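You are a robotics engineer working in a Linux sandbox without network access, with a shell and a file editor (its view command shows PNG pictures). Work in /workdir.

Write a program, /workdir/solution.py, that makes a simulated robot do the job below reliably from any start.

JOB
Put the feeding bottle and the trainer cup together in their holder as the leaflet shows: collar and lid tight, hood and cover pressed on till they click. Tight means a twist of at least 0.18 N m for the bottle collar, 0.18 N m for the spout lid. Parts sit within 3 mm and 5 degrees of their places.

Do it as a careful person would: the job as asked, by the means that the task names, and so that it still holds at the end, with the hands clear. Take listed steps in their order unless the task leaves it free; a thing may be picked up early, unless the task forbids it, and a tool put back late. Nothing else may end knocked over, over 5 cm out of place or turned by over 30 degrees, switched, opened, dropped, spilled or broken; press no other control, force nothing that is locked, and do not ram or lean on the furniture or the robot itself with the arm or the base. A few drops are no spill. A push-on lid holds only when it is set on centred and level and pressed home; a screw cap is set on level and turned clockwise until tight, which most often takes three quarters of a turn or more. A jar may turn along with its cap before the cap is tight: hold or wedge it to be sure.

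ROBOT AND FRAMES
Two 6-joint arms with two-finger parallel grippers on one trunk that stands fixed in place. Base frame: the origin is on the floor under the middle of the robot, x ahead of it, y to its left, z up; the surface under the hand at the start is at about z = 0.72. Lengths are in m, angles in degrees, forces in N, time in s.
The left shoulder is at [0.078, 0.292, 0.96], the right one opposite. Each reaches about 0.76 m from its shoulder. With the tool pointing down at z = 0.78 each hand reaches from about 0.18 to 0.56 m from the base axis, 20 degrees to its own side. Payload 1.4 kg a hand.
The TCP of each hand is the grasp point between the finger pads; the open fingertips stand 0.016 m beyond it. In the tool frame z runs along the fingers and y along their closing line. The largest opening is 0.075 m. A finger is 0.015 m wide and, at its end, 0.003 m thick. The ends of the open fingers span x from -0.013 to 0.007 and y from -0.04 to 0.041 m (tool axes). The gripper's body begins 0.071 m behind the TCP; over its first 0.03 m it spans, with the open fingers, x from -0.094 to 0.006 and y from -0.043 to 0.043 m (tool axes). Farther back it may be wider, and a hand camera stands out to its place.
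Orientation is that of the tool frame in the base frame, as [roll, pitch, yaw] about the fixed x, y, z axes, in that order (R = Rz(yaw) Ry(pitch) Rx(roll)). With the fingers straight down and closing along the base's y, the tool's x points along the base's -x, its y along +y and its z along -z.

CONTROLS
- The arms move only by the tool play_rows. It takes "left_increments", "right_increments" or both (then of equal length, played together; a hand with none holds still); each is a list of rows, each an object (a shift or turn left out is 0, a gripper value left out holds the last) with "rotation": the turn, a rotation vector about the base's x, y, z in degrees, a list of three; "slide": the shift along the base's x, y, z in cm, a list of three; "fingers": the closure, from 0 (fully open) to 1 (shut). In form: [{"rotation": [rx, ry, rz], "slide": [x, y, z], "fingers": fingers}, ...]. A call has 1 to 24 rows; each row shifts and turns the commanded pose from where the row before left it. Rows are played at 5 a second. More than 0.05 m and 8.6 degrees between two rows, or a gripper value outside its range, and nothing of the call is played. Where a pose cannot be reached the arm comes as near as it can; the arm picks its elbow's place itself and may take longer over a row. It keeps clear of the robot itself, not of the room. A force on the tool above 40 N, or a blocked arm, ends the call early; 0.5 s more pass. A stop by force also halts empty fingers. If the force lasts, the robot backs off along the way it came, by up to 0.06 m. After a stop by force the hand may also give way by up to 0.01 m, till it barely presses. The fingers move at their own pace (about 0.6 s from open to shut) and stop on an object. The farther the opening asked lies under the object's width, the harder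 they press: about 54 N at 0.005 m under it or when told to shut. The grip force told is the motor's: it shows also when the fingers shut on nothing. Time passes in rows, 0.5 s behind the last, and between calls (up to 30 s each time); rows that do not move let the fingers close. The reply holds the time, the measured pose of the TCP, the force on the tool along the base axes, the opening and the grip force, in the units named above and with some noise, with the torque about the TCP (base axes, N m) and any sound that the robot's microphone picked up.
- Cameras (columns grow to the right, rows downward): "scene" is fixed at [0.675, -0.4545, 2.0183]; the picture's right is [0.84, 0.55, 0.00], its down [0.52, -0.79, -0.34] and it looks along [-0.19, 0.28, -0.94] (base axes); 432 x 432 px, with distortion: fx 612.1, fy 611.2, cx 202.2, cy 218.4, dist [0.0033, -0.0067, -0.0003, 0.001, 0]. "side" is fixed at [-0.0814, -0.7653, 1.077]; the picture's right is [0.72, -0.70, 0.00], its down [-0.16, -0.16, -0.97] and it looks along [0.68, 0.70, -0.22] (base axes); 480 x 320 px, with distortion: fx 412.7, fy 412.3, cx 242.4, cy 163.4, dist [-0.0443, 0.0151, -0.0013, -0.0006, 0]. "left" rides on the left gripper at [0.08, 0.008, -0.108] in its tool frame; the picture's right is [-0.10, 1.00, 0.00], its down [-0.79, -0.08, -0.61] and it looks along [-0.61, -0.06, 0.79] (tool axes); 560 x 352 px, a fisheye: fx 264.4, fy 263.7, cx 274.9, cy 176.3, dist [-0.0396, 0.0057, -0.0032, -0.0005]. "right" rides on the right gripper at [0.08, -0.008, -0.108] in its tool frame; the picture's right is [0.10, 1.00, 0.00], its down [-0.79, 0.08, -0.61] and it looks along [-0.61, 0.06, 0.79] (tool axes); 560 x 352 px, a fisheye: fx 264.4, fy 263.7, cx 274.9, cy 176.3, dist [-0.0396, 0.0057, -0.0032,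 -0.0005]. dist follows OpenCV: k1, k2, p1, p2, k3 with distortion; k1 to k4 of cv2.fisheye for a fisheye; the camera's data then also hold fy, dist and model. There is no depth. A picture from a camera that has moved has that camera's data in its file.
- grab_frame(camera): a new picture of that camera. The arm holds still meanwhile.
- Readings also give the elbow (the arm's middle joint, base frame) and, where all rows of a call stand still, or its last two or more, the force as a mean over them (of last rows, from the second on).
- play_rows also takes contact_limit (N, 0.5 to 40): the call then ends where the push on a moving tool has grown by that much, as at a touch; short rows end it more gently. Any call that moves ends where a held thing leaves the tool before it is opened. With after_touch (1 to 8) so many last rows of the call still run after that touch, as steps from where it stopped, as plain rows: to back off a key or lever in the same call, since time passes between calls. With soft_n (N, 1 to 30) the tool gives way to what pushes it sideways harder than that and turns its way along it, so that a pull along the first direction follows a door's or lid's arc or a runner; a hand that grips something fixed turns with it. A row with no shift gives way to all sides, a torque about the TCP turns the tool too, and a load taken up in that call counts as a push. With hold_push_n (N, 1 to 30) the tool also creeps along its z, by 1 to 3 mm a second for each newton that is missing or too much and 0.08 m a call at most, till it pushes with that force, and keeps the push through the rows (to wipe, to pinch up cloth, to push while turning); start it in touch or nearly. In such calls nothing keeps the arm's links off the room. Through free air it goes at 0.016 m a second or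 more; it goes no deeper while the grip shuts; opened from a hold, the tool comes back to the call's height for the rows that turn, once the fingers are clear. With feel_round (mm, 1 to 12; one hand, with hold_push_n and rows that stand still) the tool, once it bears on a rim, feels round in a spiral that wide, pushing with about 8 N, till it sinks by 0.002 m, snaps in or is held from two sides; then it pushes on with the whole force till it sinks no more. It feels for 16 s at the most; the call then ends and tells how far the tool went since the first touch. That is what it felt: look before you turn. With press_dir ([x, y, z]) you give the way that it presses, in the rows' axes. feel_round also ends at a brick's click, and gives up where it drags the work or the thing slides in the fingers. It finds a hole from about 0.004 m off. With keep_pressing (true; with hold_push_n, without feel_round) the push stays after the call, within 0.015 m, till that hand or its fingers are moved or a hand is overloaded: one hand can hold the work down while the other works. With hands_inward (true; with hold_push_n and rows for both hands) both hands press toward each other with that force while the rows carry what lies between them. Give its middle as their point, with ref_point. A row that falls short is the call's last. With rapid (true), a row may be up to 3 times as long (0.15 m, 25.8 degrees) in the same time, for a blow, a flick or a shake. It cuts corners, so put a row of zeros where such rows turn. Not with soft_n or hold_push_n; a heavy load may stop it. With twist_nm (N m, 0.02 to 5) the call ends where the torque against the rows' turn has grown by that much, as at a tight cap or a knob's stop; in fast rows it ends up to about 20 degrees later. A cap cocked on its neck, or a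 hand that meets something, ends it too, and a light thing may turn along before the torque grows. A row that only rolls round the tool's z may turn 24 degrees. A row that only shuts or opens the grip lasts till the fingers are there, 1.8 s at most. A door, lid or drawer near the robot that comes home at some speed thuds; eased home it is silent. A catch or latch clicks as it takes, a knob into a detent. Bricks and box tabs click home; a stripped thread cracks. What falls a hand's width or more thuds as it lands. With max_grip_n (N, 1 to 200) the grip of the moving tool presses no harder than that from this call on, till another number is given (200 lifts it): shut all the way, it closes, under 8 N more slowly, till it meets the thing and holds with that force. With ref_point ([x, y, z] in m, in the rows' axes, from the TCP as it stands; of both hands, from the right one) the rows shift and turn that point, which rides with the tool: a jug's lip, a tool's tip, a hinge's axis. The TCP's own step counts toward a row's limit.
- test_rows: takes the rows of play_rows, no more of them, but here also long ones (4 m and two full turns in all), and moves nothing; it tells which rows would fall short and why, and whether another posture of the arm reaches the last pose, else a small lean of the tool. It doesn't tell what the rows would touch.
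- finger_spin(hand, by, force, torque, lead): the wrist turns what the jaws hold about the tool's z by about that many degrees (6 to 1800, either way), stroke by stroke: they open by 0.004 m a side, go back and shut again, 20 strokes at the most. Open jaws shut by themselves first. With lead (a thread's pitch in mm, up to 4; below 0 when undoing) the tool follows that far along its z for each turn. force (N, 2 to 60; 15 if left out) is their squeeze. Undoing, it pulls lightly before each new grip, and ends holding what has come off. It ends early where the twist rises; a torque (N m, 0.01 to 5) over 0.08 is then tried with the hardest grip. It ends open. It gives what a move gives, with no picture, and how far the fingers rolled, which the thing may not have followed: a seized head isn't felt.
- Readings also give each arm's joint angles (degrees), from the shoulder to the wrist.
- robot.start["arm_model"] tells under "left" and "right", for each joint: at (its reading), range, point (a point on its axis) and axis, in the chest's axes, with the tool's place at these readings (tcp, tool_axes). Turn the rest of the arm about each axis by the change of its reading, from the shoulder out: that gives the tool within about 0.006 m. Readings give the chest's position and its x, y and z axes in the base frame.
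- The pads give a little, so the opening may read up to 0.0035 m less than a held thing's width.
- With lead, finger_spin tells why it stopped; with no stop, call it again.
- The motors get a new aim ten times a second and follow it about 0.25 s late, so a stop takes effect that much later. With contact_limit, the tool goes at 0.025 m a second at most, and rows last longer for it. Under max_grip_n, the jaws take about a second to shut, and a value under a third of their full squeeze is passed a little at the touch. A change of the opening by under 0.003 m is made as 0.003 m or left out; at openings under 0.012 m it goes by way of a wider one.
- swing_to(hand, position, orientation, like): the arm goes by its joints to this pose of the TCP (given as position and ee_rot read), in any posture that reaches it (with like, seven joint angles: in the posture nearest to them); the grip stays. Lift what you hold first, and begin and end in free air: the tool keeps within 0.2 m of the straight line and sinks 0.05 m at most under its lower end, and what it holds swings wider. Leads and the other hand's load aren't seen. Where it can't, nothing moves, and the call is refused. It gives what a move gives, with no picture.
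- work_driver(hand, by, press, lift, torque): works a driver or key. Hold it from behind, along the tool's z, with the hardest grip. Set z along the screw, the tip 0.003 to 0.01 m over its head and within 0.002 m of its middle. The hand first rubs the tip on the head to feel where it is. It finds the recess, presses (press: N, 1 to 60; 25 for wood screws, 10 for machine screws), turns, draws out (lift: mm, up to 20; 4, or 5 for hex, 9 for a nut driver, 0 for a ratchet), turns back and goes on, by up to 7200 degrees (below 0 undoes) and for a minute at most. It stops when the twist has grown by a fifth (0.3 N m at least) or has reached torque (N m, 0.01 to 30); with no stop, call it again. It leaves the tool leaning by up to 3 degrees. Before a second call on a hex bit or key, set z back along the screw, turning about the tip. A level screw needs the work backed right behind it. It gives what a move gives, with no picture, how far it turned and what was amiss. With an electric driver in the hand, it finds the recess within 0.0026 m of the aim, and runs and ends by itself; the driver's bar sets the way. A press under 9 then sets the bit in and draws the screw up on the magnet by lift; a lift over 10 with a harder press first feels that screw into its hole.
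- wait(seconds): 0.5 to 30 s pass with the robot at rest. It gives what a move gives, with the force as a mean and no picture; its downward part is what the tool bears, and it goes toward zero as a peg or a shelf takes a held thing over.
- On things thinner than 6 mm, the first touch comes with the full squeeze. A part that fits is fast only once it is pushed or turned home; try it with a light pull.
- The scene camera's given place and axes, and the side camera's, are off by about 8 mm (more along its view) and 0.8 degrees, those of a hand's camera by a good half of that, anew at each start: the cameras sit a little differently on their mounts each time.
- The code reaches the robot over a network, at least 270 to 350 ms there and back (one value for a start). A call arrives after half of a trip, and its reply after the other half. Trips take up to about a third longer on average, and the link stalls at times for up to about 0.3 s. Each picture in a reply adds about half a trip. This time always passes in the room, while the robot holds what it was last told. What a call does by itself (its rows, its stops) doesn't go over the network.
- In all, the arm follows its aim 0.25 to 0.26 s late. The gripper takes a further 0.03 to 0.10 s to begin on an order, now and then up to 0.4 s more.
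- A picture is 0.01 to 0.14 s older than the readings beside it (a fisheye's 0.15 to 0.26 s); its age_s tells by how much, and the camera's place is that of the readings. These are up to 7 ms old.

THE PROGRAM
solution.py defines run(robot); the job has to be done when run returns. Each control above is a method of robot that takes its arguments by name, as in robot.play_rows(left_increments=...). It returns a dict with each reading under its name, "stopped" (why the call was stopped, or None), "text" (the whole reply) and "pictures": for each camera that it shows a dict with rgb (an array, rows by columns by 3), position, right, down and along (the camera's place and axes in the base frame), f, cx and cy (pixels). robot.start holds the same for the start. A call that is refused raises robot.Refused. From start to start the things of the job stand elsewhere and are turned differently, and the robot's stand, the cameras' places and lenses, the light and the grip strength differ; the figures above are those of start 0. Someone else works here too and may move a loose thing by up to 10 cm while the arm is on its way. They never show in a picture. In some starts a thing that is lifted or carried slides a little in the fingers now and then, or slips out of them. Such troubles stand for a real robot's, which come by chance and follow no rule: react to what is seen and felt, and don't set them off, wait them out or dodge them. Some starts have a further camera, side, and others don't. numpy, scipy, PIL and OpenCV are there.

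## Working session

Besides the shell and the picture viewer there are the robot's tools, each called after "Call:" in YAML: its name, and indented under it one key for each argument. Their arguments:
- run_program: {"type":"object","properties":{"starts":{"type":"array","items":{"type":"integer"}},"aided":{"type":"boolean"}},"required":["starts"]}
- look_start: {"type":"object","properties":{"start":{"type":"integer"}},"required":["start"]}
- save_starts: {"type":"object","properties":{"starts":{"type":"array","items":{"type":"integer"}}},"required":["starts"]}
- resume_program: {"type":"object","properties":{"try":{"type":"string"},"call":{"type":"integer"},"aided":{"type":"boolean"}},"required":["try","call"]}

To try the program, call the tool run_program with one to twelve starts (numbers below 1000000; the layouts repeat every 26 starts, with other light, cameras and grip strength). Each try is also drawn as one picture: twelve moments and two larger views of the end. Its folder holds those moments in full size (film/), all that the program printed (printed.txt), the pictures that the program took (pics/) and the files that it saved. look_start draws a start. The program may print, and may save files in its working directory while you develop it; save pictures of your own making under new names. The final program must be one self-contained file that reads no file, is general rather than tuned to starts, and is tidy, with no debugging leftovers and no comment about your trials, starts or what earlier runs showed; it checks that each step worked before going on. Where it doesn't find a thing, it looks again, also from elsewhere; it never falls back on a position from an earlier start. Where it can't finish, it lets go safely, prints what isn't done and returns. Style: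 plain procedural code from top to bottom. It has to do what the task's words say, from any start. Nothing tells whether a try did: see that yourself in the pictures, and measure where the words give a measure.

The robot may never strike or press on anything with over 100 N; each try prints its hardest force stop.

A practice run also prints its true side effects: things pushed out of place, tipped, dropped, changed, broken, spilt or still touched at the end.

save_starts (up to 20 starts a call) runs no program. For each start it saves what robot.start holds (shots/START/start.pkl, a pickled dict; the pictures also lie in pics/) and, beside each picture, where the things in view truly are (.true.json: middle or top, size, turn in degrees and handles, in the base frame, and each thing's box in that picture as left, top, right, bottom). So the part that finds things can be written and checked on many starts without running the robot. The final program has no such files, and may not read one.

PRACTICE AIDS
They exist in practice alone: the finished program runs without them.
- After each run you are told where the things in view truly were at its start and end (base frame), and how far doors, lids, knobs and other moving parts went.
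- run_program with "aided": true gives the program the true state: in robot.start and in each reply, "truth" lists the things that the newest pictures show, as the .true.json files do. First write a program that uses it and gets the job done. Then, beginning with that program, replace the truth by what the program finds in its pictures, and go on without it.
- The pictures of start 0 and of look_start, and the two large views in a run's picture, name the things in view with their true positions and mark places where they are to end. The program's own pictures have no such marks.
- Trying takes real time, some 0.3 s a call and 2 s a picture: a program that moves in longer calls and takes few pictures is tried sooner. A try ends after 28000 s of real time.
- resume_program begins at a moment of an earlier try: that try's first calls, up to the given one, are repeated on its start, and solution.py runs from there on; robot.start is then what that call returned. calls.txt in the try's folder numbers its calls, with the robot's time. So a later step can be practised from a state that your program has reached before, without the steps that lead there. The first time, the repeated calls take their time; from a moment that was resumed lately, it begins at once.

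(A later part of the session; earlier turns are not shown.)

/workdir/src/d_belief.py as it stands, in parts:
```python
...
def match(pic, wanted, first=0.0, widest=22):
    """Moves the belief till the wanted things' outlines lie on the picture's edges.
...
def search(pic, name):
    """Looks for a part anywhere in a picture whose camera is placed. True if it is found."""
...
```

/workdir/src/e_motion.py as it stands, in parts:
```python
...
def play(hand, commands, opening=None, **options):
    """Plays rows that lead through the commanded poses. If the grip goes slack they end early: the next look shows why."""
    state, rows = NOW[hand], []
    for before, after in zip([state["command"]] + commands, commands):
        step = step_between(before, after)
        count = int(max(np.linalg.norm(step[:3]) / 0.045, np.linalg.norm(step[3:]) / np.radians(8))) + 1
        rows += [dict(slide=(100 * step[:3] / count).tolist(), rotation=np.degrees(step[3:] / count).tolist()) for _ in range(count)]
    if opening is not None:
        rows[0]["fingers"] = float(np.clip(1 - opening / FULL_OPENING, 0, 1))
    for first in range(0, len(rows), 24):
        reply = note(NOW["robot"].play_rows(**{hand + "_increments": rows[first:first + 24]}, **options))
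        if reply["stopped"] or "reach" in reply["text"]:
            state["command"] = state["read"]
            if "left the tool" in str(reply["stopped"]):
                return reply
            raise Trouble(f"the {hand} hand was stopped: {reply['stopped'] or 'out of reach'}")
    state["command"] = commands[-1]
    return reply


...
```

Call:
run_program:
  starts: [1,2,3,5,6,8,9,10,13,14,16,17]
  aided: true

```text
start 1: the program ran to its end; ended at 1085 s after 697 calls; force stops 0; side effects: none; picture: runs/022_start1/film.png
truly, at the start (base frame, m): feeding bottle middle [0.534, 0.168, 0.789], turned -90.0 degrees; vent tube middle [0.554, 0.05, 0.77], turned -90.0 degrees; bottle teat middle [0.432, 0.165, 0.746], turned -90.0 degrees; trainer cup middle [0.538, -0.115, 0.77], turned -90.0 degrees; handle ring middle [0.532, -0.277, 0.744], turned -9.0 degrees; bottle collar middle [0.432, 0.248, 0.737], turned -90.0 degrees; bottle hood middle [0.534, 0.252, 0.747], turned -90.0 degrees; spout lid middle [0.432, -0.128, 0.749], turned -90.0 degrees; spout cover middle [0.414, -0.215, 0.742], turned -90.0 degrees; screwdriver middle [0.58, -0.468, 0.731], turned 84.0 degrees; twin holder middle [0.452, 0.02, 0.736], turned -90.0 degrees; drying tray middle [0.482, 0.02, 0.752], turned -90.0 degrees; cabinet top panel middle [0.234, -0.815, 0.74], turned -94.0 degrees
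truly, at the end (base frame, m): feeding bottle middle [0.457, 0.069, 0.794], turned 101.0 degrees; vent tube middle [0.457, 0.068, 0.825], turned 123.0 degrees; bottle teat middle [0.457, 0.069, 0.882], turned 79.0 degrees; trainer cup middle [0.454, -0.034, 0.775], turned -78.0 degrees; handle ring middle [0.454, -0.034, 0.777], turned 88.0 degrees; bottle collar middle [0.457, 0.069, 0.859], turned -107.0 degrees; bottle hood middle [0.457, 0.069, 0.888], turned -60.0 degrees; spout lid middle [0.454, -0.034, 0.826], turned 93.0 degrees; spout cover middle [0.454, -0.034, 0.841], turned -75.0 degrees; screwdriver middle [0.58, -0.468, 0.731], turned 84.0 degrees; screwdriver middle [0.618, 0.451, 0.733], turned 42.0 degrees; leaflet middle [0.713, -0.212, 0.853], turned -91.0 degrees; twin holder middle [0.455, 0.017, 0.736], turned -91.0 degrees; drying tray middle [0.482, 0.02, 0.752], turned -90.0 degrees
truly, parts that move: right pink door pivot pin slides from 0 (shut) to 8 (open) mm: -0 at the start, -0 to -0 on the way, -0 at the end; right teal door handle screw turns from 0 (shut) to 720 (open) degrees: 0 at the start, 0 to 0 on the way, 0 at the end; left teal door pivot pin slides from 0 (shut) to 8 (open) mm: -0 at the start, -0 to -0 on the way, -0 at the end; left teal door handle screw turns from 0 (shut) to 720 (open) degrees: -0 at the start, -0 to -0 on the way, -0 at the end; left pink door pivot pin slides from 0 (shut) to 8 (open) mm: -0 at the start, -0 to -0 on the way, -0 at the end; left orange cabinet door turns from 0 (shut) to 150 (open) degrees: 0 at the start, 0 to 0 on the way, 0 at the end; loose left panel upper front barb slides from 0 (shut) to 4 (open) mm: -0 at the start, -0 to -0 on the way, -0 at the end; loose right panel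 upper rear barb slides from 0 (shut) to 4 (open) mm: -0 at the start, -0 to -0 on the way, -0 at the end

start 2: the program ran to its end; ended at 1046 s after 646 calls; force stops 0; side effects: none; picture: runs/022_start2/film.png
truly, at the start (base frame, m): feeding bottle middle [0.534, 0.268, 0.789], turned -90.0 degrees; vent tube middle [0.554, 0.15, 0.77], turned -90.0 degrees; bottle teat middle [0.432, 0.265, 0.746], turned -90.0 degrees; trainer cup middle [0.538, -0.015, 0.77], turned -90.0 degrees; handle ring middle [0.522, -0.108, 0.759], turned 0.0 degrees; bottle collar middle [0.432, 0.348, 0.737], turned -90.0 degrees; bottle hood middle [0.534, 0.352, 0.747], turned -90.0 degrees; spout lid middle [0.432, -0.028, 0.749], turned -90.0 degrees; spout cover middle [0.414, -0.115, 0.742], turned -90.0 degrees; screwdriver middle [0.58, -0.369, 0.731], turned 84.0 degrees; right pink door pivot pin middle [0.408, 0.799, 0.866], slid to -0.0 (shut 0.0, open 0.008); cabinet top panel middle [0.234, -0.715, 0.74], turned -94.0 degrees
truly, at the end (base frame, m): feeding bottle middle [0.455, 0.17, 0.794], turned 86.0 degrees; vent tube middle [0.455, 0.171, 0.825], turned 133.0 degrees; bottle teat middle [0.455, 0.171, 0.882], turned 87.0 degrees; trainer cup middle [0.454, 0.066, 0.775], turned -164.0 degrees; handle ring middle [0.454, 0.066, 0.777], turned 16.0 degrees; bottle collar middle [0.455, 0.17, 0.859], turned 151.0 degrees; bottle hood middle [0.455, 0.17, 0.888], turned -170.0 degrees; spout lid middle [0.454, 0.066, 0.83], turned 33.0 degrees; spout cover middle [0.414, -0.115, 0.742], turned -90.0 degrees; screwdriver middle [0.58, -0.369, 0.731], turned 84.0 degrees; right pink door pivot pin middle [0.408, 0.799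, 0.866], slid to -0.0 (shut 0.0, open 0.008); screwdriver middle [0.618, 0.551, 0.733], turned 42.0 degrees; leaflet middle [0.715, -0.114, 0.853], turned -92.0 degrees; drying tray middle [0.482, 0.12, 0.752], turned -90.0 degrees; twin holder middle [0.454, 0.119, 0.736], turned -91.0 degrees; loose right pink cabinet door middle [0.592, 0.827, 0.855], turned 132.0 degrees
truly, parts that move: right pink door pivot pin slides from 0 (shut) to 8 (open) mm: -0 at the start, -0 to -0 on the way, -0 at the end; left teal door pivot pin slides from 0 (shut) to 8 (open) mm: -0 at the start, -0 to -0 on the way, -0 at the end; left teal door handle screw turns from 0 (shut) to 720 (open) degrees: -0 at the start, -0 to -0 on the way, -0 at the end; left pink door pivot pin slides from 0 (shut) to 8 (open) mm: -0 at the start, -0 to -0 on the way, -0 at the end; left orange cabinet door turns from 0 (shut) to 150 (open) degrees: 0 at the start, 0 to 0 on the way, 0 at the end; left orange door handle screw turns from 0 (shut) to 720 (open) degrees: 0 at the start, 0 to 0 on the way, 0 at the end; right orange cabinet door turns from 0 (shut) to 150 (open) degrees: 0 at the start, 0 to 0 on the way, 0 at the end

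start 3: the program ran to its end; ended at 866 s after 503 calls; force stops 0; side effects: none; picture: runs/022_start3/film.png
truly, at the start (base frame, m): feeding bottle middle [0.534, 0.118, 0.789], turned -90.0 degrees; vent tube middle [0.554, 0.0, 0.77], turned -90.0 degrees; bottle teat middle [0.432, 0.115, 0.746], turned -90.0 degrees; trainer cup middle [0.538, -0.165, 0.77], turned -90.0 degrees; handle ring middle [0.52, -0.316, 0.746], turned -132.0 degrees; bottle collar middle [0.432, 0.198, 0.737], turned -90.0 degrees; bottle hood middle [0.534, 0.202, 0.747], turned -90.0 degrees; spout lid middle [0.432, -0.178, 0.749], turned -90.0 degrees; spout cover middle [0.414, -0.265, 0.742], turned -90.0 degrees; right pink door pivot pin middle [0.408, 0.649, 0.866], slid to -0.0 (shut 0.0, open 0.008); twin holder middle [0.452, -0.03, 0.736], turned -90.0 degrees; drying tray middle [0.482, -0.03, 0.752], turned -90.0 degrees; leaflet middle [0.714, -0.242, 0.853], turned -90.0 degrees; screwdriver middle [0.618, 0.401, 0.733], turned 42.0 degrees; loose right pink cabinet door middle [0.592, 0.677, 0.855], turned 132.0 degrees; screwdriver middle [0.58, -0.519, 0.731], turned 84.0 degrees
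truly, at the end (base frame, m): feeding bottle middle [0.451, 0.023, 0.794], turned 89.0 degrees; vent tube middle [0.451, 0.023, 0.825], turned 117.0 degrees; bottle teat middle [0.452, 0.023, 0.882], turned 73.0 degrees; trainer cup middle [0.451, -0.081, 0.775], turned -105.0 degrees; handle ring middle [0.539, -0.333, 0.736], turned -131.0 degrees; bottle collar middle [0.451, 0.023, 0.859], turned -116.0 degrees; bottle hood middle [0.451, 0.023, 0.888], turned -44.0 degrees; spout lid middle [0.432, -0.178, 0.749], turned -90.0 degrees; spout cover middle [0.414, -0.265, 0.742], turned -90.0 degrees; screwdriver middle [0.58, -0.519, 0.731], turned 84.0 degrees; right pink door handle screw middle [0.441, 0.633, 0.884], turned to 0.0 degrees (shut 0.0, open 720.0); right pink door pivot pin middle [0.408, 0.649, 0.866], slid to -0.0 (shut 0.0, open 0.008); screwdriver middle [0.618, 0.401, 0.733], turned 42.0 degrees; leaflet middle [0.714, -0.242, 0.853], turned -90.0 degrees; drying tray middle [0.482, -0.03, 0.752], turned -90.0 degrees; twin holder middle [0.451, -0.029, 0.736], turned -90.0 degrees
truly, parts that move: right pink door pivot pin slides from 0 (shut) to 8 (open) mm: -0 at the start, -0 to -0 on the way, -0 at the end; left teal door pivot pin slides from 0 (shut) to 8 (open) mm: -0 at the start, -0 to -0 on the way, -0 at the end; left teal door handle screw turns from 0 (shut) to 720 (open) degrees: -0 at the start, -0 to -0 on the way, -0 at the end; left pink door pivot pin slides from 0 (shut) to 8 (open) mm: -0 at the start, -0 to -0 on the way, -0 at the end; left orange cabinet door turns from 0 (shut) to 150 (open) degrees: 0 at the start, 0 to 0 on the way, 0 at the end; loose left panel upper front barb slides from 0 (shut) to 4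 (open) mm: -0 at the start, -0 to -0 on the way, -0 at the end; loose right panel upper rear barb slides from 0 (shut) to 4 (open) mm: -0 at the start, -0 to -0 on the way, -0 at the end; left orange door handle screw turns from 0 (shut) to 720 (open) degrees: 0 at the start, 0 to 0 on the way, 0 at the end

start 5: the program ran to its end; ended at 1085 s after 690 calls; force stops 0; side effects: none; picture: runs/022_start5/film.png
truly, at the start (base frame, m): feeding bottle middle [0.534, 0.218, 0.789], turned -90.0 degrees; vent tube middle [0.554, 0.1, 0.77], turned -90.0 degrees; bottle teat middle [0.432, 0.215, 0.746], turned -90.0 degrees; trainer cup middle [0.538, -0.065, 0.77], turned -90.0 degrees; handle ring middle [0.356, -0.024, 0.744], turned 84.0 degrees; bottle collar middle [0.432, 0.298, 0.737], turned -90.0 degrees; bottle hood middle [0.534, 0.302, 0.747], turned -90.0 degrees; spout lid middle [0.432, -0.078, 0.749], turned -90.0 degrees; spout cover middle [0.414, -0.165, 0.742], turned -90.0 degrees; twin holder middle [0.452, 0.07, 0.736], turned -90.0 degrees; drying tray middle [0.482, 0.07, 0.752], turned -90.0 degrees; leaflet middle [0.713, -0.16, 0.853], turned -88.0 degrees; screwdriver middle [0.618, 0.501, 0.733], turned 42.0 degrees; screwdriver middle [0.58, -0.419, 0.731], turned 84.0 degrees; left teal door pivot pin middle [0.554, 0.597, 0.733], slid to -0.0 (shut 0.0, open 0.008)
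truly, at the end (base frame, m): feeding bottle middle [0.455, 0.12, 0.794], turned 92.0 degrees; vent tube middle [0.455, 0.12, 0.825], turned 120.0 degrees; bottle teat middle [0.456, 0.12, 0.882], turned 71.0 degrees; trainer cup middle [0.451, 0.015, 0.775], turned -78.0 degrees; handle ring middle [0.451, 0.015, 0.777], turned 90.0 degrees; bottle collar middle [0.455, 0.12, 0.859], turned -164.0 degrees; bottle hood middle [0.455, 0.12, 0.888], turned -61.0 degrees; spout lid middle [0.451, 0.015, 0.826], turned 104.0 degrees; spout cover middle [0.451, 0.015, 0.841], turned -80.0 degrees; screwdriver middle [0.58, -0.419, 0.731], turned 84.0 degrees; screwdriver middle [0.618, 0.501, 0.733], turned 42.0 degrees; leaflet middle [0.713, -0.16, 0.853], turned -88.0 degrees; twin holder middle [0.453, 0.067, 0.736], turned -92.0 degrees; drying tray middle [0.482, 0.069, 0.752], turned -90.0 degrees
truly, parts that move: left teal door pivot pin slides from 0 (shut) to 8 (open) mm: -0 at the start, -0 to -0 on the way, -0 at the end; left pink door pivot pin slides from 0 (shut) to 8 (open) mm: -0 at the start, -0 to -0 on the way, -0 at the end; left teal door handle screw turns from 0 (shut) to 720 (open) degrees: -0 at the start, -0 to -0 on the way, -0 at the end; left orange cabinet door turns from 0 (shut) to 150 (open) degrees: 0 at the start, 0 to 0 on the way, 0 at the end; loose left panel upper front barb slides from 0 (shut) to 4 (open) mm: -0 at the start, -0 to -0 on the way, -0 at the end; right orange cabinet door turns from 0 (shut) to 150 (open) degrees: 0 at the start, 0 to 0 on the way, 0 at the end; left orange door handle screw turns from 0 (shut) to 720 (open) degrees: 0 at the start, 0 to 0 on the way, 0 at the end; loose right panel upper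 rear barb slides from 0 (shut) to 4 (open) mm: -0 at the start, -0 to -0 on the way, -0 at the end

start 6: the program ran to its end; ended at 335 s after 210 calls; force stops 0; side effects: none; picture: runs/022_start6/film.png
truly, at the start (base frame, m): feeding bottle middle [0.584, 0.168, 0.789], turned -90.0 degrees; vent tube middle [0.604, 0.05, 0.77], turned -90.0 degrees; bottle teat middle [0.482, 0.165, 0.746], turned -90.0 degrees; trainer cup middle [0.588, -0.115, 0.77], turned -90.0 degrees; handle ring middle [0.572, -0.208, 0.759], turned 0.0 degrees; bottle collar middle [0.482, 0.248, 0.737], turned -90.0 degrees; bottle hood middle [0.584, 0.252, 0.747], turned -90.0 degrees; spout lid middle [0.482, -0.128, 0.749], turned -90.0 degrees; spout cover middle [0.464, -0.215, 0.742], turned -90.0 degrees; screwdriver middle [0.63, -0.468, 0.731], turned 84.0 degrees; cabinet top panel middle [0.284, -0.815, 0.74], turned -94.0 degrees; left teal door pivot pin middle [0.604, 0.547, 0.733], slid to -0.0 (shut 0.0, open 0.008)
truly, at the end (base frame, m): feeding bottle middle [0.501, 0.072, 0.794], turned -105.0 degrees; vent tube middle [0.571, 0.11, 0.737], turned 10.0 degrees; bottle teat middle [0.482, 0.165, 0.746], turned -90.0 degrees; trainer cup middle [0.588, -0.115, 0.77], turned -90.0 degrees; handle ring middle [0.572, -0.208, 0.759], turned 0.0 degrees; bottle collar middle [0.482, 0.248, 0.737], turned -90.0 degrees; bottle hood middle [0.584, 0.252, 0.747], turned -90.0 degrees; spout lid middle [0.482, -0.128, 0.749], turned -90.0 degrees; spout cover middle [0.464, -0.215, 0.742], turned -90.0 degrees; right pink door handle screw middle [0.491, 0.683, 0.884], turned to 0.0 degrees (shut 0.0, open 720.0); right pink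 door pivot pin middle [0.458, 0.7, 0.866], slid to -0.0 (shut 0.0, open 0.008); screwdriver middle [0.63, -0.468, 0.731], turned 84.0 degrees; left teal door pivot pin middle [0.604, 0.547, 0.733], slid to -0.0 (shut 0.0, open 0.008); screwdriver middle [0.668, 0.451, 0.733], turned 42.0 degrees
truly, parts that move: left teal door pivot pin slides from 0 (shut) to 8 (open) mm: -0 at the start, -0 to -0 on the way, -0 at the end; left teal door handle screw turns from 0 (shut) to 720 (open) degrees: -0 at the start, -0 to -0 on the way, -0 at the end; left pink door pivot pin slides from 0 (shut) to 8 (open) mm: -0 at the start, -0 to -0 on the way, -0 at the end; left orange cabinet door turns from 0 (shut) to 150 (open) degrees: 0 at the start, 0 to 0 on the way, 0 at the end; loose left panel upper front barb slides from 0 (shut) to 4 (open) mm: -0 at the start, -0 to -0 on the way, -0 at the end; loose right panel upper rear barb slides from 0 (shut) to 4 (open) mm: -0 at the start, -0 to -0 on the way, -0 at the end; right orange cabinet door turns from 0 (shut) to 150 (open) degrees: 0 at the start, 0 to 0 on the way, 0 at the end; left orange door handle screw turns from 0 (shut) to 720 (open) degrees: 0 at the start, 0 to 0 on the way, 0 at the end

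start 8: the program ran to its end; ended at 1066 s after 684 calls; force stops 0; side effects: none; picture: runs/022_start8/film.png
truly, at the start (base frame, m): feeding bottle middle [0.534, 0.218, 0.789], turned -90.0 degrees; vent tube middle [0.554, 0.1, 0.77], turned -90.0 degrees; bottle teat middle [0.432, 0.215, 0.746], turned -90.0 degrees; trainer cup middle [0.538, -0.065, 0.77], turned -90.0 degrees; handle ring middle [0.522, -0.158, 0.759], turned 0.0 degrees; bottle collar middle [0.432, 0.298, 0.737], turned -90.0 degrees; bottle hood middle [0.534, 0.302, 0.747], turned -90.0 degrees; spout lid middle [0.432, -0.078, 0.749], turned -90.0 degrees; spout cover middle [0.414, -0.165, 0.742], turned -90.0 degrees; screwdriver middle [0.58, -0.418, 0.731], turned 84.0 degrees; twin holder middle [0.452, 0.07, 0.736], turned -90.0 degrees; drying tray middle [0.482, 0.07, 0.752], turned -90.0 degrees; cabinet top panel middle [0.234, -0.765, 0.74], turned -94.0 degrees
truly, at the end (base frame, m): feeding bottle middle [0.453, 0.121, 0.794], turned -31.0 degrees; vent tube middle [0.453, 0.122, 0.825], turned -4.0 degrees; bottle teat middle [0.453, 0.121, 0.882], turned -50.0 degrees; trainer cup middle [0.453, 0.018, 0.775], turned 163.0 degrees; handle ring middle [0.453, 0.019, 0.777], turned -92.0 degrees; bottle collar middle [0.453, 0.121, 0.859], turned 124.0 degrees; bottle hood middle [0.453, 0.121, 0.888], turned -61.0 degrees; spout lid middle [0.453, 0.019, 0.826], turned -58.0 degrees; spout cover middle [0.453, 0.019, 0.841], turned -76.0 degrees; screwdriver middle [0.58, -0.418, 0.731], turned 84.0 degrees; screwdriver middle [0.618, 0.501, 0.733], turned 42.0 degrees; leaflet middle [0.715, -0.161, 0.853], turned -89.0 degrees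; drying tray middle [0.482, 0.07, 0.752], turned -90.0 degrees; twin holder middle [0.453, 0.07, 0.736], turned -91.0 degrees; loose right pink cabinet door middle [0.592, 0.777, 0.855], turned 132.0 degrees
truly, parts that move: right pink door handle screw turns from 0 (shut) to 720 (open) degrees: 0 at the start, 0 to 0 on the way, 0 at the end; left teal door pivot pin slides from 0 (shut) to 8 (open) mm: -0 at the start, -0 to -0 on the way, -0 at the end; left teal door handle screw turns from 0 (shut) to 720 (open) degrees: -0 at the start, -0 to -0 on the way, -0 at the end; left pink door pivot pin slides from 0 (shut) to 8 (open) mm: -0 at the start, -0 to -0 on the way, -0 at the end; left orange cabinet door turns from 0 (shut) to 150 (open) degrees: 0 at the start, 0 to 0 on the way, 0 at the end; loose left panel upper front barb slides from 0 (shut) to 4 (open) mm: -0 at the start, -0 to -0 on the way, -0 at the end; loose right panel upper rear barb slides from 0 (shut) to 4 (open) mm: -0 at the start, -0 to -0 on the way, -0 at the end; right orange cabinet door turns from 0 (shut) to 150 (open) degrees: 0 at the start, 0 to 0 on the way, 0 at the end

start 9: the program ran to its end; ended at 1070 s after 683 calls; force stops 0; side effects: none; picture: runs/022_start9/film.png
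truly, at the start (base frame, m): feeding bottle middle [0.534, 0.068, 0.789], turned -90.0 degrees; vent tube middle [0.554, -0.05, 0.77], turned -90.0 degrees; bottle teat middle [0.432, 0.065, 0.746], turned -90.0 degrees; trainer cup middle [0.538, -0.215, 0.77], turned -90.0 degrees; handle ring middle [0.522, -0.308, 0.759], turned 0.0 degrees; bottle collar middle [0.432, 0.148, 0.737], turned -90.0 degrees; bottle hood middle [0.534, 0.152, 0.747], turned -90.0 degrees; spout lid middle [0.432, -0.228, 0.749], turned -90.0 degrees; spout cover middle [0.414, -0.315, 0.742], turned -90.0 degrees; twin holder middle [0.452, -0.08, 0.736], turned -90.0 degrees; drying tray middle [0.482, -0.08, 0.752], turned -90.0 degrees; leaflet middle [0.71, -0.317, 0.853], turned -89.0 degrees; screwdriver middle [0.618, 0.351, 0.733], turned 42.0 degrees
truly, at the end (base frame, m): feeding bottle middle [0.45, -0.029, 0.794], turned -37.0 degrees; vent tube middle [0.45, -0.028, 0.825], turned -27.0 degrees; bottle teat middle [0.45, -0.028, 0.882], turned -56.0 degrees; trainer cup middle [0.451, -0.133, 0.775], turned 166.0 degrees; handle ring middle [0.452, -0.133, 0.777], turned -89.0 degrees; bottle collar middle [0.45, -0.029, 0.859], turned 119.0 degrees; bottle hood middle [0.45, -0.029, 0.888], turned -75.0 degrees; spout lid middle [0.451, -0.133, 0.826], turned 6.0 degrees; spout cover middle [0.451, -0.133, 0.841], turned -30.0 degrees; screwdriver middle [0.58, -0.569, 0.731], turned 84.0 degrees; screwdriver middle [0.618, 0.351, 0.733], turned 42.0 degrees; leaflet middle [0.71, -0.317, 0.853], turned -89.0 degrees; twin holder middle [0.451, -0.081, 0.736], turned -90.0 degrees; drying tray middle [0.482, -0.08, 0.752], turned -90.0 degrees; loose right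 pink cabinet door middle [0.592, 0.627, 0.855], turned 132.0 degrees
truly, parts that move: right pink door handle screw turns from 0 (shut) to 720 (open) degrees: 0 at the start, 0 to 0 on the way, 0 at the end; right pink door pivot pin slides from 0 (shut) to 8 (open) mm: -0 at the start, -0 to -0 on the way, -0 at the end; right teal door pivot pin slides from 0 (shut) to 8 (open) mm: -0 at the start, -0 to -0 on the way, -0 at the end; left teal door pivot pin slides from 0 (shut) to 8 (open) mm: -0 at the start, -0 to -0 on the way, -0 at the end; left teal door handle screw turns from 0 (shut) to 720 (open) degrees: -0 at the start, -0 to -0 on the way, -0 at the end; left pink door pivot pin slides from 0 (shut) to 8 (open) mm: -0 at the start, -0 to -0 on the way, -0 at the end; left orange cabinet door turns from 0 (shut) to 150 (open) degrees: 0 at the start, 0 to 0 on the way, 0 at the end; loose left panel upper front barb slides from 0 (shut) to 4 (open) mm: -0 at the start, -0 to -0 on the way, -0 at the end

start 10: the program ran to its end; ended at 1062 s after 698 calls; force stops 0; side effects: none; picture: runs/022_start10/film.png
truly, at the start (base frame, m): feeding bottle middle [0.534, 0.118, 0.789], turned -90.0 degrees; vent tube middle [0.554, 0.0, 0.77], turned -90.0 degrees; bottle teat middle [0.432, 0.115, 0.746], turned -90.0 degrees; trainer cup middle [0.538, -0.165, 0.77], turned -90.0 degrees; handle ring middle [0.522, -0.258, 0.759], turned 0.0 degrees; bottle collar middle [0.432, 0.198, 0.737], turned -90.0 degrees; bottle hood middle [0.534, 0.202, 0.747], turned -90.0 degrees; spout lid middle [0.432, -0.178, 0.749], turned -90.0 degrees; spout cover middle [0.414, -0.265, 0.742], turned -90.0 degrees; right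 pink door pivot pin middle [0.408, 0.649, 0.866], slid to -0.0 (shut 0.0, open 0.008); right pink door handle screw middle [0.441, 0.633, 0.884], turned to 0.0 degrees (shut 0.0, open 720.0); screwdriver middle [0.58, -0.519, 0.731], turned 84.0 degrees; cabinet top panel middle [0.234, -0.865, 0.74], turned -94.0 degrees; screwdriver middle [0.618, 0.401, 0.733], turned 42.0 degrees; loose right pink cabinet door middle [0.592, 0.677, 0.855], turned 132.0 degrees
truly, at the end (base frame, m): feeding bottle middle [0.453, 0.024, 0.794], turned -40.0 degrees; vent tube middle [0.452, 0.024, 0.825], turned -11.0 degrees; bottle teat middle [0.452, 0.024, 0.882], turned -56.0 degrees; trainer cup middle [0.453, -0.081, 0.775], turned 165.0 degrees; handle ring middle [0.453, -0.081, 0.777], turned -89.0 degrees; bottle collar middle [0.453, 0.024, 0.859], turned 116.0 degrees; bottle hood middle [0.453, 0.024, 0.888], turned -60.0 degrees; spout lid middle [0.453, -0.081, 0.826], turned -26.0 degrees; spout cover middle [0.453, -0.081, 0.841], turned -106.0 degrees; screwdriver middle [0.58, -0.519, 0.731], turned 84.0 degrees; right pink door handle screw middle [0.441, 0.633, 0.884], turned to 0.0 degrees (shut 0.0, open 720.0); screwdriver middle [0.618, 0.401, 0.733], turned 42.0 degrees; leaflet middle [0.715, -0.246, 0.853], turned -91.0 degrees; drying tray middle [0.482, -0.03, 0.752], turned -90.0 degrees; twin holder middle [0.452, -0.029, 0.736], turned -90.0 degrees; loose right pink cabinet door middle [0.592, 0.677, 0.855], turned 132.0 degrees
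truly, parts that move: right pink door pivot pin slides from 0 (shut) to 8 (open) mm: -0 at the start, -0 to -0 on the way, -0 at the end; right pink door handle screw turns from 0 (shut) to 720 (open) degrees: 0 at the start, 0 to 0 on the way, 0 at the end; left teal door pivot pin slides from 0 (shut) to 8 (open) mm: -0 at the start, -0 to -0 on the way, -0 at the end; left teal door handle screw turns from 0 (shut) to 720 (open) degrees: -0 at the start, -0 to -0 on the way, -0 at the end; left pink door pivot pin slides from 0 (shut) to 8 (open) mm: -0 at the start, -0 to -0 on the way, -0 at the end; left orange cabinet door turns from 0 (shut) to 150 (open) degrees: 0 at the start, 0 to 0 on the way, 0 at the end; loose left panel upper front barb slides from 0 (shut) to 4 (open) mm: -0 at the start, -0 to -0 on the way, -0 at the end; loose right panel upper rear barb slides from 0 (shut) to 4 (open) mm: -0 at the start, -0 to -0 on the way, -0 at the end

start 13: the program ran to its end; ended at 1185 s after 742 calls; force stops 0; side effects: none; picture: runs/022_start13/film.png
truly, at the start (base frame, m): feeding bottle middle [0.534, 0.218, 0.789], turned -90.0 degrees; vent tube middle [0.554, 0.1, 0.77], turned -90.0 degrees; bottle teat middle [0.432, 0.215, 0.746], turned -90.0 degrees; trainer cup middle [0.538, -0.065, 0.77], turned -90.0 degrees; handle ring middle [0.522, -0.158, 0.759], turned 0.0 degrees; bottle collar middle [0.432, 0.298, 0.737], turned -90.0 degrees; bottle hood middle [0.534, 0.302, 0.747], turned -90.0 degrees; spout lid middle [0.432, -0.078, 0.749], turned -90.0 degrees; spout cover middle [0.414, -0.165, 0.742], turned -90.0 degrees; screwdriver middle [0.58, -0.419, 0.731], turned 84.0 degrees; twin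 holder middle [0.452, 0.07, 0.736], turned -90.0 degrees; drying tray middle [0.482, 0.07, 0.752], turned -90.0 degrees; screwdriver middle [0.618, 0.501, 0.733], turned 42.0 degrees; cabinet top panel middle [0.234, -0.765, 0.74], turned -94.0 degrees; microfibre cloth middle [0.765, 0.22, 0.726], its own corners [[0.659, 0.259, 0.723], [0.681, 0.122, 0.732], [0.786, 0.289, 0.728], [0.846, 0.319, 0.724]], 62% lying open
truly, at the end (base frame, m): feeding bottle middle [0.452, 0.121, 0.794], turned -159.0 degrees; vent tube middle [0.453, 0.121, 0.825], turned -131.0 degrees; bottle teat middle [0.452, 0.121, 0.882], turned -178.0 degrees; trainer cup middle [0.449, 0.017, 0.775], turned 164.0 degrees; handle ring middle [0.449, 0.017, 0.777], turned -91.0 degrees; bottle collar middle [0.452, 0.121, 0.859], turned -63.0 degrees; bottle hood middle [0.452, 0.121, 0.888], turned -61.0 degrees; spout lid middle [0.449, 0.017, 0.826], turned -56.0 degrees; spout cover middle [0.449, 0.017, 0.841], turned -75.0 degrees; screwdriver middle [0.58, -0.419, 0.731], turned 84.0 degrees; screwdriver middle [0.618, 0.501, 0.733], turned 42.0 degrees; leaflet middle [0.705, -0.151, 0.853], turned -90.0 degrees; twin holder middle [0.451, 0.069, 0.736], turned -91.0 degrees; drying tray middle [0.482, 0.07, 0.752], turned -90.0 degrees; loose right pink cabinet door middle [0.592, 0.777, 0.855], turned 132.0 degrees
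truly, parts that move: right teal door handle screw turns from 0 (shut) to 720 (open) degrees: 0 at the start, 0 to 0 on the way, 0 at the end; left teal door pivot pin slides from 0 (shut) to 8 (open) mm: -0 at the start, -0 to -0 on the way, -0 at the end; left teal door handle screw turns from 0 (shut) to 720 (open) degrees: -0 at the start, -0 to -0 on the way, -0 at the end; left pink door pivot pin slides from 0 (shut) to 8 (open) mm: -0 at the start, -0 to -0 on the way, -0 at the end; left orange cabinet door turns from 0 (shut) to 150 (open) degrees: 0 at the start, 0 to 0 on the way, 0 at the end; loose left panel upper front barb slides from 0 (shut) to 4 (open) mm: -0 at the start, -0 to -0 on the way, -0 at the end; right orange cabinet door turns from 0 (shut) to 150 (open) degrees: 0 at the start, 0 to 0 on the way, 0 at the end; left orange door handle screw turns from 0 (shut) to 720 (open) degrees: 0 at the start, 0 to 0 on the way, 0 at the end

start 14: the program ran to its end; ended at 836 s after 489 calls; force stops 0; side effects: none; picture: runs/022_start14/film.png
truly, at the start (base frame, m): feeding bottle middle [0.534, 0.218, 0.789], turned -90.0 degrees; vent tube middle [0.554, 0.1, 0.77], turned -90.0 degrees; bottle teat middle [0.432, 0.215, 0.746], turned -90.0 degrees; trainer cup middle [0.538, -0.065, 0.77], turned -90.0 degrees; handle ring middle [0.523, -0.219, 0.746], turned 43.0 degrees; bottle collar middle [0.432, 0.298, 0.737], turned -90.0 degrees; bottle hood middle [0.534, 0.302, 0.747], turned -90.0 degrees; spout lid middle [0.432, -0.078, 0.749], turned -90.0 degrees; spout cover middle [0.414, -0.165, 0.742], turned -90.0 degrees; right pink door pivot pin middle [0.408, 0.749, 0.866], slid to -0.0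 (shut 0.0, open 0.008); twin holder middle [0.452, 0.07, 0.736], turned -90.0 degrees; drying tray middle [0.482, 0.07, 0.752], turned -90.0 degrees; screwdriver middle [0.618, 0.501, 0.733], turned 42.0 degrees; loose right pink cabinet door middle [0.592, 0.777, 0.855], turned 132.0 degrees; leaflet middle [0.716, -0.161, 0.853], turned -93.0 degrees; loose left teal cabinet door middle [0.644, 0.76, 0.75], turned 117.0 degrees
truly, at the end (base frame, m): feeding bottle middle [0.451, 0.121, 0.794], turned -161.0 degrees; vent tube middle [0.451, 0.121, 0.825], turned -131.0 degrees; bottle teat middle [0.451, 0.121, 0.882], turned 180.0 degrees; trainer cup middle [0.449, 0.018, 0.775], turned -60.0 degrees; handle ring middle [0.54, -0.238, 0.736], turned 38.0 degrees; bottle collar middle [0.451, 0.121, 0.859], turned -105.0 degrees; bottle hood middle [0.451, 0.121, 0.888], turned -67.0 degrees; spout lid middle [0.432, -0.078, 0.749], turned -90.0 degrees; spout cover middle [0.414, -0.165, 0.742], turned -90.0 degrees; screwdriver middle [0.58, -0.419, 0.731], turned 84.0 degrees; right pink door handle screw middle [0.441, 0.733, 0.884], turned to 0.0 degrees (shut 0.0, open 720.0); right pink door pivot pin middle [0.408, 0.749, 0.866], slid to -0.0 (shut 0.0, open 0.008); screwdriver middle [0.618, 0.501, 0.733], turned 42.0 degrees; leaflet middle [0.716, -0.161, 0.853], turned -93.0 degrees; twin holder middle [0.451, 0.07, 0.736], turned -91.0 degrees; drying tray middle [0.482, 0.07, 0.752], turned -90.0 degrees
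truly, parts that move: right pink door pivot pin slides from 0 (shut) to 8 (open) mm: -0 at the start, -0 to -0 on the way, -0 at the end; left teal door pivot pin slides from 0 (shut) to 8 (open) mm: -0 at the start, -0 to -0 on the way, -0 at the end; left teal door handle screw turns from 0 (shut) to 720 (open) degrees: -0 at the start, -0 to -0 on the way, -0 at the end; left pink door pivot pin slides from 0 (shut) to 8 (open) mm: -0 at the start, -0 to -0 on the way, -0 at the end; left orange cabinet door turns from 0 (shut) to 150 (open) degrees: 0 at the start, 0 to 0 on the way, 0 at the end; loose left panel upper front barb slides from 0 (shut) to 4 (open) mm: -0 at the start, -0 to -0 on the way, -0 at the end; loose right panel upper rear barb slides from 0 (shut) to 4 (open) mm: -0 at the start, -0 to -0 on the way, -0 at the end; right orange cabinet door turns from 0 (shut) to 150 (open) degrees: 0 at the start, 0 to 0 on the way, 0 at the end

start 16: the program ran to its end; ended at 963 s after 566 calls; force stops 0; side effects: none; picture: runs/022_start16/film.png
truly, at the start (base frame, m): feeding bottle middle [0.534, 0.168, 0.789], turned -90.0 degrees; vent tube middle [0.554, 0.05, 0.77], turned -90.0 degrees; bottle teat middle [0.432, 0.165, 0.746], turned -90.0 degrees; trainer cup middle [0.538, -0.115, 0.77], turned -90.0 degrees; handle ring middle [0.521, -0.272, 0.746], turned 126.0 degrees; bottle collar middle [0.432, 0.248, 0.737], turned -90.0 degrees; bottle hood middle [0.534, 0.252, 0.747], turned -90.0 degrees; spout lid middle [0.432, -0.128, 0.749], turned -90.0 degrees; spout cover middle [0.414, -0.215, 0.742], turned -90.0 degrees; right pink door pivot pin middle [0.408, 0.699, 0.866], slid to -0.0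 (shut 0.0, open 0.008); screwdriver middle [0.58, -0.469, 0.731], turned 84.0 degrees; loose right pink cabinet door middle [0.592, 0.727, 0.855], turned 132.0 degrees; screwdriver middle [0.618, 0.451, 0.733], turned 42.0 degrees; cabinet top panel middle [0.234, -0.815, 0.74], turned -94.0 degrees; loose left teal cabinet door middle [0.644, 0.71, 0.75], turned 117.0 degrees; loose right teal cabinet door middle [0.661, 0.737, 0.776], turned 116.0 degrees
truly, at the end (base frame, m): feeding bottle middle [0.45, 0.073, 0.794], turned -48.0 degrees; vent tube middle [0.45, 0.074, 0.825], turned -18.0 degrees; bottle teat middle [0.45, 0.073, 0.882], turned -70.0 degrees; trainer cup middle [0.45, -0.032, 0.775], turned -91.0 degrees; handle ring middle [0.503, -0.285, 0.736], turned 133.0 degrees; bottle collar middle [0.45, 0.073, 0.859], turned 100.0 degrees; bottle hood middle [0.45, 0.073, 0.888], turned -60.0 degrees; spout lid middle [0.432, -0.128, 0.749], turned -90.0 degrees; spout cover middle [0.414, -0.215, 0.742], turned -90.0 degrees; screwdriver middle [0.58, -0.469, 0.731], turned 84.0 degrees; right pink door handle screw middle [0.441, 0.683, 0.884], turned to 0.0 degrees (shut 0.0, open 720.0); right pink door pivot pin middle [0.408, 0.699, 0.866], slid to -0.0 (shut 0.0, open 0.008); screwdriver middle [0.618, 0.451, 0.733], turned 42.0 degrees; leaflet middle [0.715, -0.21, 0.853], turned -90.0 degrees; twin holder middle [0.45, 0.021, 0.736], turned -91.0 degrees; drying tray middle [0.482, 0.02, 0.752], turned -90.0 degrees
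truly, parts that move: right pink door pivot pin slides from 0 (shut) to 8 (open) mm: -0 at the start, -0 to -0 on the way, -0 at the end; left teal door handle screw turns from 0 (shut) to 720 (open) degrees: -0 at the start, -0 to -0 on the way, -0 at the end; left teal door pivot pin slides from 0 (shut) to 8 (open) mm: -0 at the start, -0 to -0 on the way, -0 at the end; left pink door pivot pin slides from 0 (shut) to 8 (open) mm: -0 at the start, -0 to -0 on the way, -0 at the end; left orange cabinet door turns from 0 (shut) to 150 (open) degrees: 0 at the start, 0 to 0 on the way, 0 at the end; loose left panel upper front barb slides from 0 (shut) to 4 (open) mm: -0 at the start, -0 to -0 on the way, -0 at the end; loose right panel upper rear barb slides from 0 (shut) to 4 (open) mm: -0 at the start, -0 to -0 on the way, -0 at the end; right orange cabinet door turns from 0 (shut) to 150 (open) degrees: 0 at the start, 0 to 0 on the way, 0 at the end

start 17: the program ran to its end; ended at 221 s after 112 calls; force stops 0; side effects: none; picture: runs/022_start17/film.png
truly, at the start (base frame, m): feeding bottle middle [0.534, 0.118, 0.789], turned -90.0 degrees; vent tube middle [0.554, 0.0, 0.77], turned -90.0 degrees; bottle teat middle [0.432, 0.115, 0.746], turned -90.0 degrees; trainer cup middle [0.538, -0.165, 0.77], turned -90.0 degrees; handle ring middle [0.522, -0.258, 0.759], turned 0.0 degrees; bottle collar middle [0.432, 0.198, 0.737], turned -90.0 degrees; bottle hood middle [0.534, 0.202, 0.747], turned -90.0 degrees; spout lid middle [0.432, -0.178, 0.749], turned -90.0 degrees; spout cover middle [0.414, -0.265, 0.742], turned -90.0 degrees; screwdriver middle [0.58, -0.519, 0.731], turned 84.0 degrees; loose right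 pink cabinet door middle [0.592, 0.677, 0.855], turned 132.0 degrees; screwdriver middle [0.618, 0.401, 0.733], turned 42.0 degrees
truly, at the end (base frame, m): feeding bottle middle [0.48, 0.084, 0.791], turned 168.0 degrees; vent tube middle [0.554, 0.0, 0.77], turned -90.0 degrees; bottle teat middle [0.432, 0.115, 0.746], turned -90.0 degrees; trainer cup middle [0.538, -0.165, 0.77], turned -90.0 degrees; handle ring middle [0.522, -0.258, 0.759], turned 0.0 degrees; bottle collar middle [0.432, 0.198, 0.737], turned -90.0 degrees; bottle hood middle [0.534, 0.202, 0.747], turned -90.0 degrees; spout lid middle [0.432, -0.178, 0.749], turned -90.0 degrees; spout cover middle [0.414, -0.265, 0.742], turned -90.0 degrees; screwdriver middle [0.58, -0.519, 0.731], turned 84.0 degrees; right pink door handle screw middle [0.441, 0.633, 0.884], turned to 0.0 degrees (shut 0.0, open 720.0); right pink door pivot pin middle [0.408, 0.649, 0.866], slid to -0.0 (shut 0.0, open 0.008); screwdriver middle [0.618, 0.401, 0.733], turned 42.0 degrees; drying tray middle [0.482, -0.03, 0.752], turned -90.0 degrees; twin holder middle [0.452, -0.03, 0.736], turned -90.0 degrees; leaflet middle [0.72, -0.233, 0.853], turned -89.0 degrees
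truly, parts that move: right pink door handle screw turns from 0 (shut) to 720 (open) degrees: 0 at the start, 0 to 0 on the way, 0 at the end; right pink door pivot pin slides from 0 (shut) to 8 (open) mm: -0 at the start, -0 to -0 on the way, -0 at the end; right teal door pivot pin slides from 0 (shut) to 8 (open) mm: -0 at the start, -0 to -0 on the way, -0 at the end; left teal door pivot pin slides from 0 (shut) to 8 (open) mm: -0 at the start, -0 to -0 on the way, -0 at the end; left teal door handle screw turns from 0 (shut) to 720 (open) degrees: -0 at the start, -0 to -0 on the way, -0 at the end; left pink door pivot pin slides from 0 (shut) to 8 (open) mm: -0 at the start, -0 to -0 on the way, -0 at the end; left orange cabinet door turns from 0 (shut) to 150 (open) degrees: 0 at the start, 0 to 0 on the way, 0 at the end; loose left panel upper front barb slides from 0 (shut) to 4 (open) mm: -0 at the start, -0 to -0 on the way, -0 at the end
```

```bash
cd /workdir; cat > summ.py <<'E'
# summ.py RUNPREFIX : one compact line per start
import sys, glob, re
for d in sorted(glob.glob(f'/workdir/runs/{sys.argv[1]}*'), key=lambda d: int(d.split('start')[1])):
    out = []; last = ''; nt = 0
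    for l in open(d + '/printed.txt'):
        l = l.rstrip()
        m = re.match(r'(bottle|vent|teat|collar|hood|cup|ring|lid|cover) (left|right) (\S+)', l)
        if m: out.append(f" | {m[1]} {m[2][0]}{m[3]}"); nt = 0
        elif l.startswith('dip'):
            h, a = map(float, l.split()[1:]); out.append('.' if h < -2 and a < 5 else f' d{h}/{a}')
        elif l.startswith('twists'):
            t = min(eval(l[7:])[1:] or [0]); nt += 1
            if t > .28: out.append(' t%d:%.2f' % (nt, t))
        elif l.startswith('handles'): out.append(' h%.0f' % float(l.split()[-1]))
        elif l.startswith(('TROUBLE', 'Not done', 'NOTE')) or 'Error' in l: out.append(' !!' + last + ' ' + re.sub(r'\s+', ' ', l.replace('TROUBLE the ',''))[:90])
        elif "'heard'" in l: out.append(' ' + re.search(r"'heard': '([^']*)'", l)[1] + re.search(r'F\[.*? (\S+?) *\]', l)[1] + (last if 'snap' not in l else ''))
        elif 'left the tool' in l: out.append(' L' + last)
        m = re.search(r'#(\d+)', l)
        if m: last = '#' + m[1]
    print(d.split('/')[-1], last, ''.join(out))
E
python3 summ.py 022 | cut -c1-1100
```

```text
022_start1 #694  | bottle l22. | vent l30. | teat l22 L#131 d-5.0/8.3. | collar l22 d-6.0/6.1. !!#239 NOTE slide collar right 0.4672489082969432 0.6820175438596491 [ 7.1 0. 20.5 0. 3.7 -0. ] t5:0.29 | hood l22. snap18.7 | cup r22 L#401 !!#406 cup has slipped out of the fingers | cup r22. | ring r22 d-0.3/0.6. | lid r22. t4:0.35 h-89 h0 | cover r22. snap19.7
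022_start2 #641  | bottle l22. | vent l22 d-6.0/5.0. | teat l22 d-1.0/8.2. | collar l22. t5:0.31 | hood l22. snap24.3 | cup r30. | ring r30. | lid r22. t1:0.44 h25 h71 !!#577 fingers do not hold the lid !!#587 lid is not where it was !!#597 lid is not where it was !!#607 lid is not where it was !!#619 lid is not where it was !!#631 lid is not where it was !!#641 lid is not where it was
022_start3 #502  | bottle l22. | vent r30. | teat l22 L#132. | collar l22 d-6.0/6.4 !!#214 NOTE slide collar right 0.558109833971903 0.9201520912547527 [ 1.9 -0.1 -0.5 -0.3 7.5 0.1] d-7.1/6.8 !!#224 NOTE slide collar right 0.3266331658291457 0.8930412371134021 [ 1.4 -0.1 -1. -0.2 8.5 0.1] d-3.0/6.3. !!#268 collar is not where it was !!#276 collar is not where it was t5:0.38 | hood l22 !!#370 hood has been moved | hood l22. snap23.3 | cup r22. | ring r22 !!#474 ring is not where it was !!#502 ring is not to be found
022_start5 #690  | bottle l22. | vent l22. | teat l22 L#114 d-0.6/7.1 d0.3/0.6. | collar l22 !!#180 collar is not where it was | collar l22. t5:0.30 | hood l22. snap23. | cup r22. | ring r22. | lid r22. !!#567 right hand was stopped: stopped in row 4 (right hand): the arm was blocked; the commanded  t4:0.36 h24 h1 | cover r22. snap19.2
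022_start6 #209  | bottle l22. | vent l38 d0.5/0.5 d0.4/0.4 d0.1/0.5 d0.5/0.6 !!#167 vent does not go on !!#209 vent is not to be found
022_start8 #680  | bottle l22. | vent l22. | teat l22 L#121 d-2.8/5.3. | collar l22 !!#213 NOTE slide collar right 0.4670571010248902 0.7978142076502731 [ 9.1 0. 21.5 -0. 5.8 0. ]. !!#217 NOTE slide collar right 0.44305381727158943 0.790836653386454 [ 6.3 0. 14.2 0.1 -0.2 -0. ] t6:0.29 | hood l22. snap19. | cup r30. | ring r30 d-0.2/0.5. | lid r30. t4:0.38 h52 h-1 | cover r22. snap16.1
022_start9 #680  | bottle l22. | vent r22. | teat l22 L#121 L#143. | collar l22 d-2.6/6.4. t6:0.31 | hood l22. snap25.7 | cup r22. | ring r22. | lid r22. t5:0.34 h16 h2 | cover r22. snap18.6
022_start10 #694  | bottle l22. | vent r30 d-5.8/8.3. | teat l22. | collar l22. t6:0.36 | hood l22. snap25.6 | cup r22. | ring r22. | lid r30. t4:0.31 h75 h1 | cover r22. snap22.1
022_start13 #738  | bottle l22. | vent l22. | teat l22 L#137 d-2.9/5.5. | collar l22 d-0.2/5.7 !!#244 NOTE slide collar right 0.5293255131964809 0.8074656188605106 [ 5.7 0. 24.6 0.1 0.5 -0. ]. !!#248 NOTE slide collar right 0.4030037546933667 0.6567164179104474 [ 1.9 0.1 13.4 0.2 1.4 -0. ] !!#249 NOTE slide collar left 0.23343373493975908 0.6391339214113873 [13.1 0.3 1.7 0.3 19.5 -0.1] t7:0.30 | hood l22. snap23.1 | cup r30. | ring r22 thud-0.5#488 !!#492 ring has slipped out of the fingers | ring r30. | lid r30. t4:0.40 h50 h0 | cover r22. snap22.3
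022_start14 #487  | bottle l22. | vent l22. | teat l22 d-0.9/9.3. | collar l22 !!#179 collar has been moved | collar l22 !!#217 NOTE slide collar right 0.4581430745814307 0.6815286624203819 [10.4 -0.1 24.2 -0.1 2.3 0.1. !!#221 NOTE slide collar right 0.24 0.6998491704374057 [18.5 -0. 5.3 -0.1 19.2 0. ] t7:0.30 | hood l22. snap20. | cup r30. | ring r30 !!#459 ring is not where it was !!#487 ring is not to be found
022_start16 #565  | bottle l22. | vent l22 d-4.9/5.1. | teat l22 L#149. | collar l22 d-5.6/5.5. t9:0.30 | hood l22. snap20.2 | cup r22. | ring r22 !!#513 ring is not where it was | ring r22 !!#536 ring is not where it was !!#565 ring is not to be found
022_start17 #111  | bottle l22 !!#49 bottle is not seen in the fingers | bottle l22 !!#85 bottle is not where it was !!#111 bottle is not to be found
```

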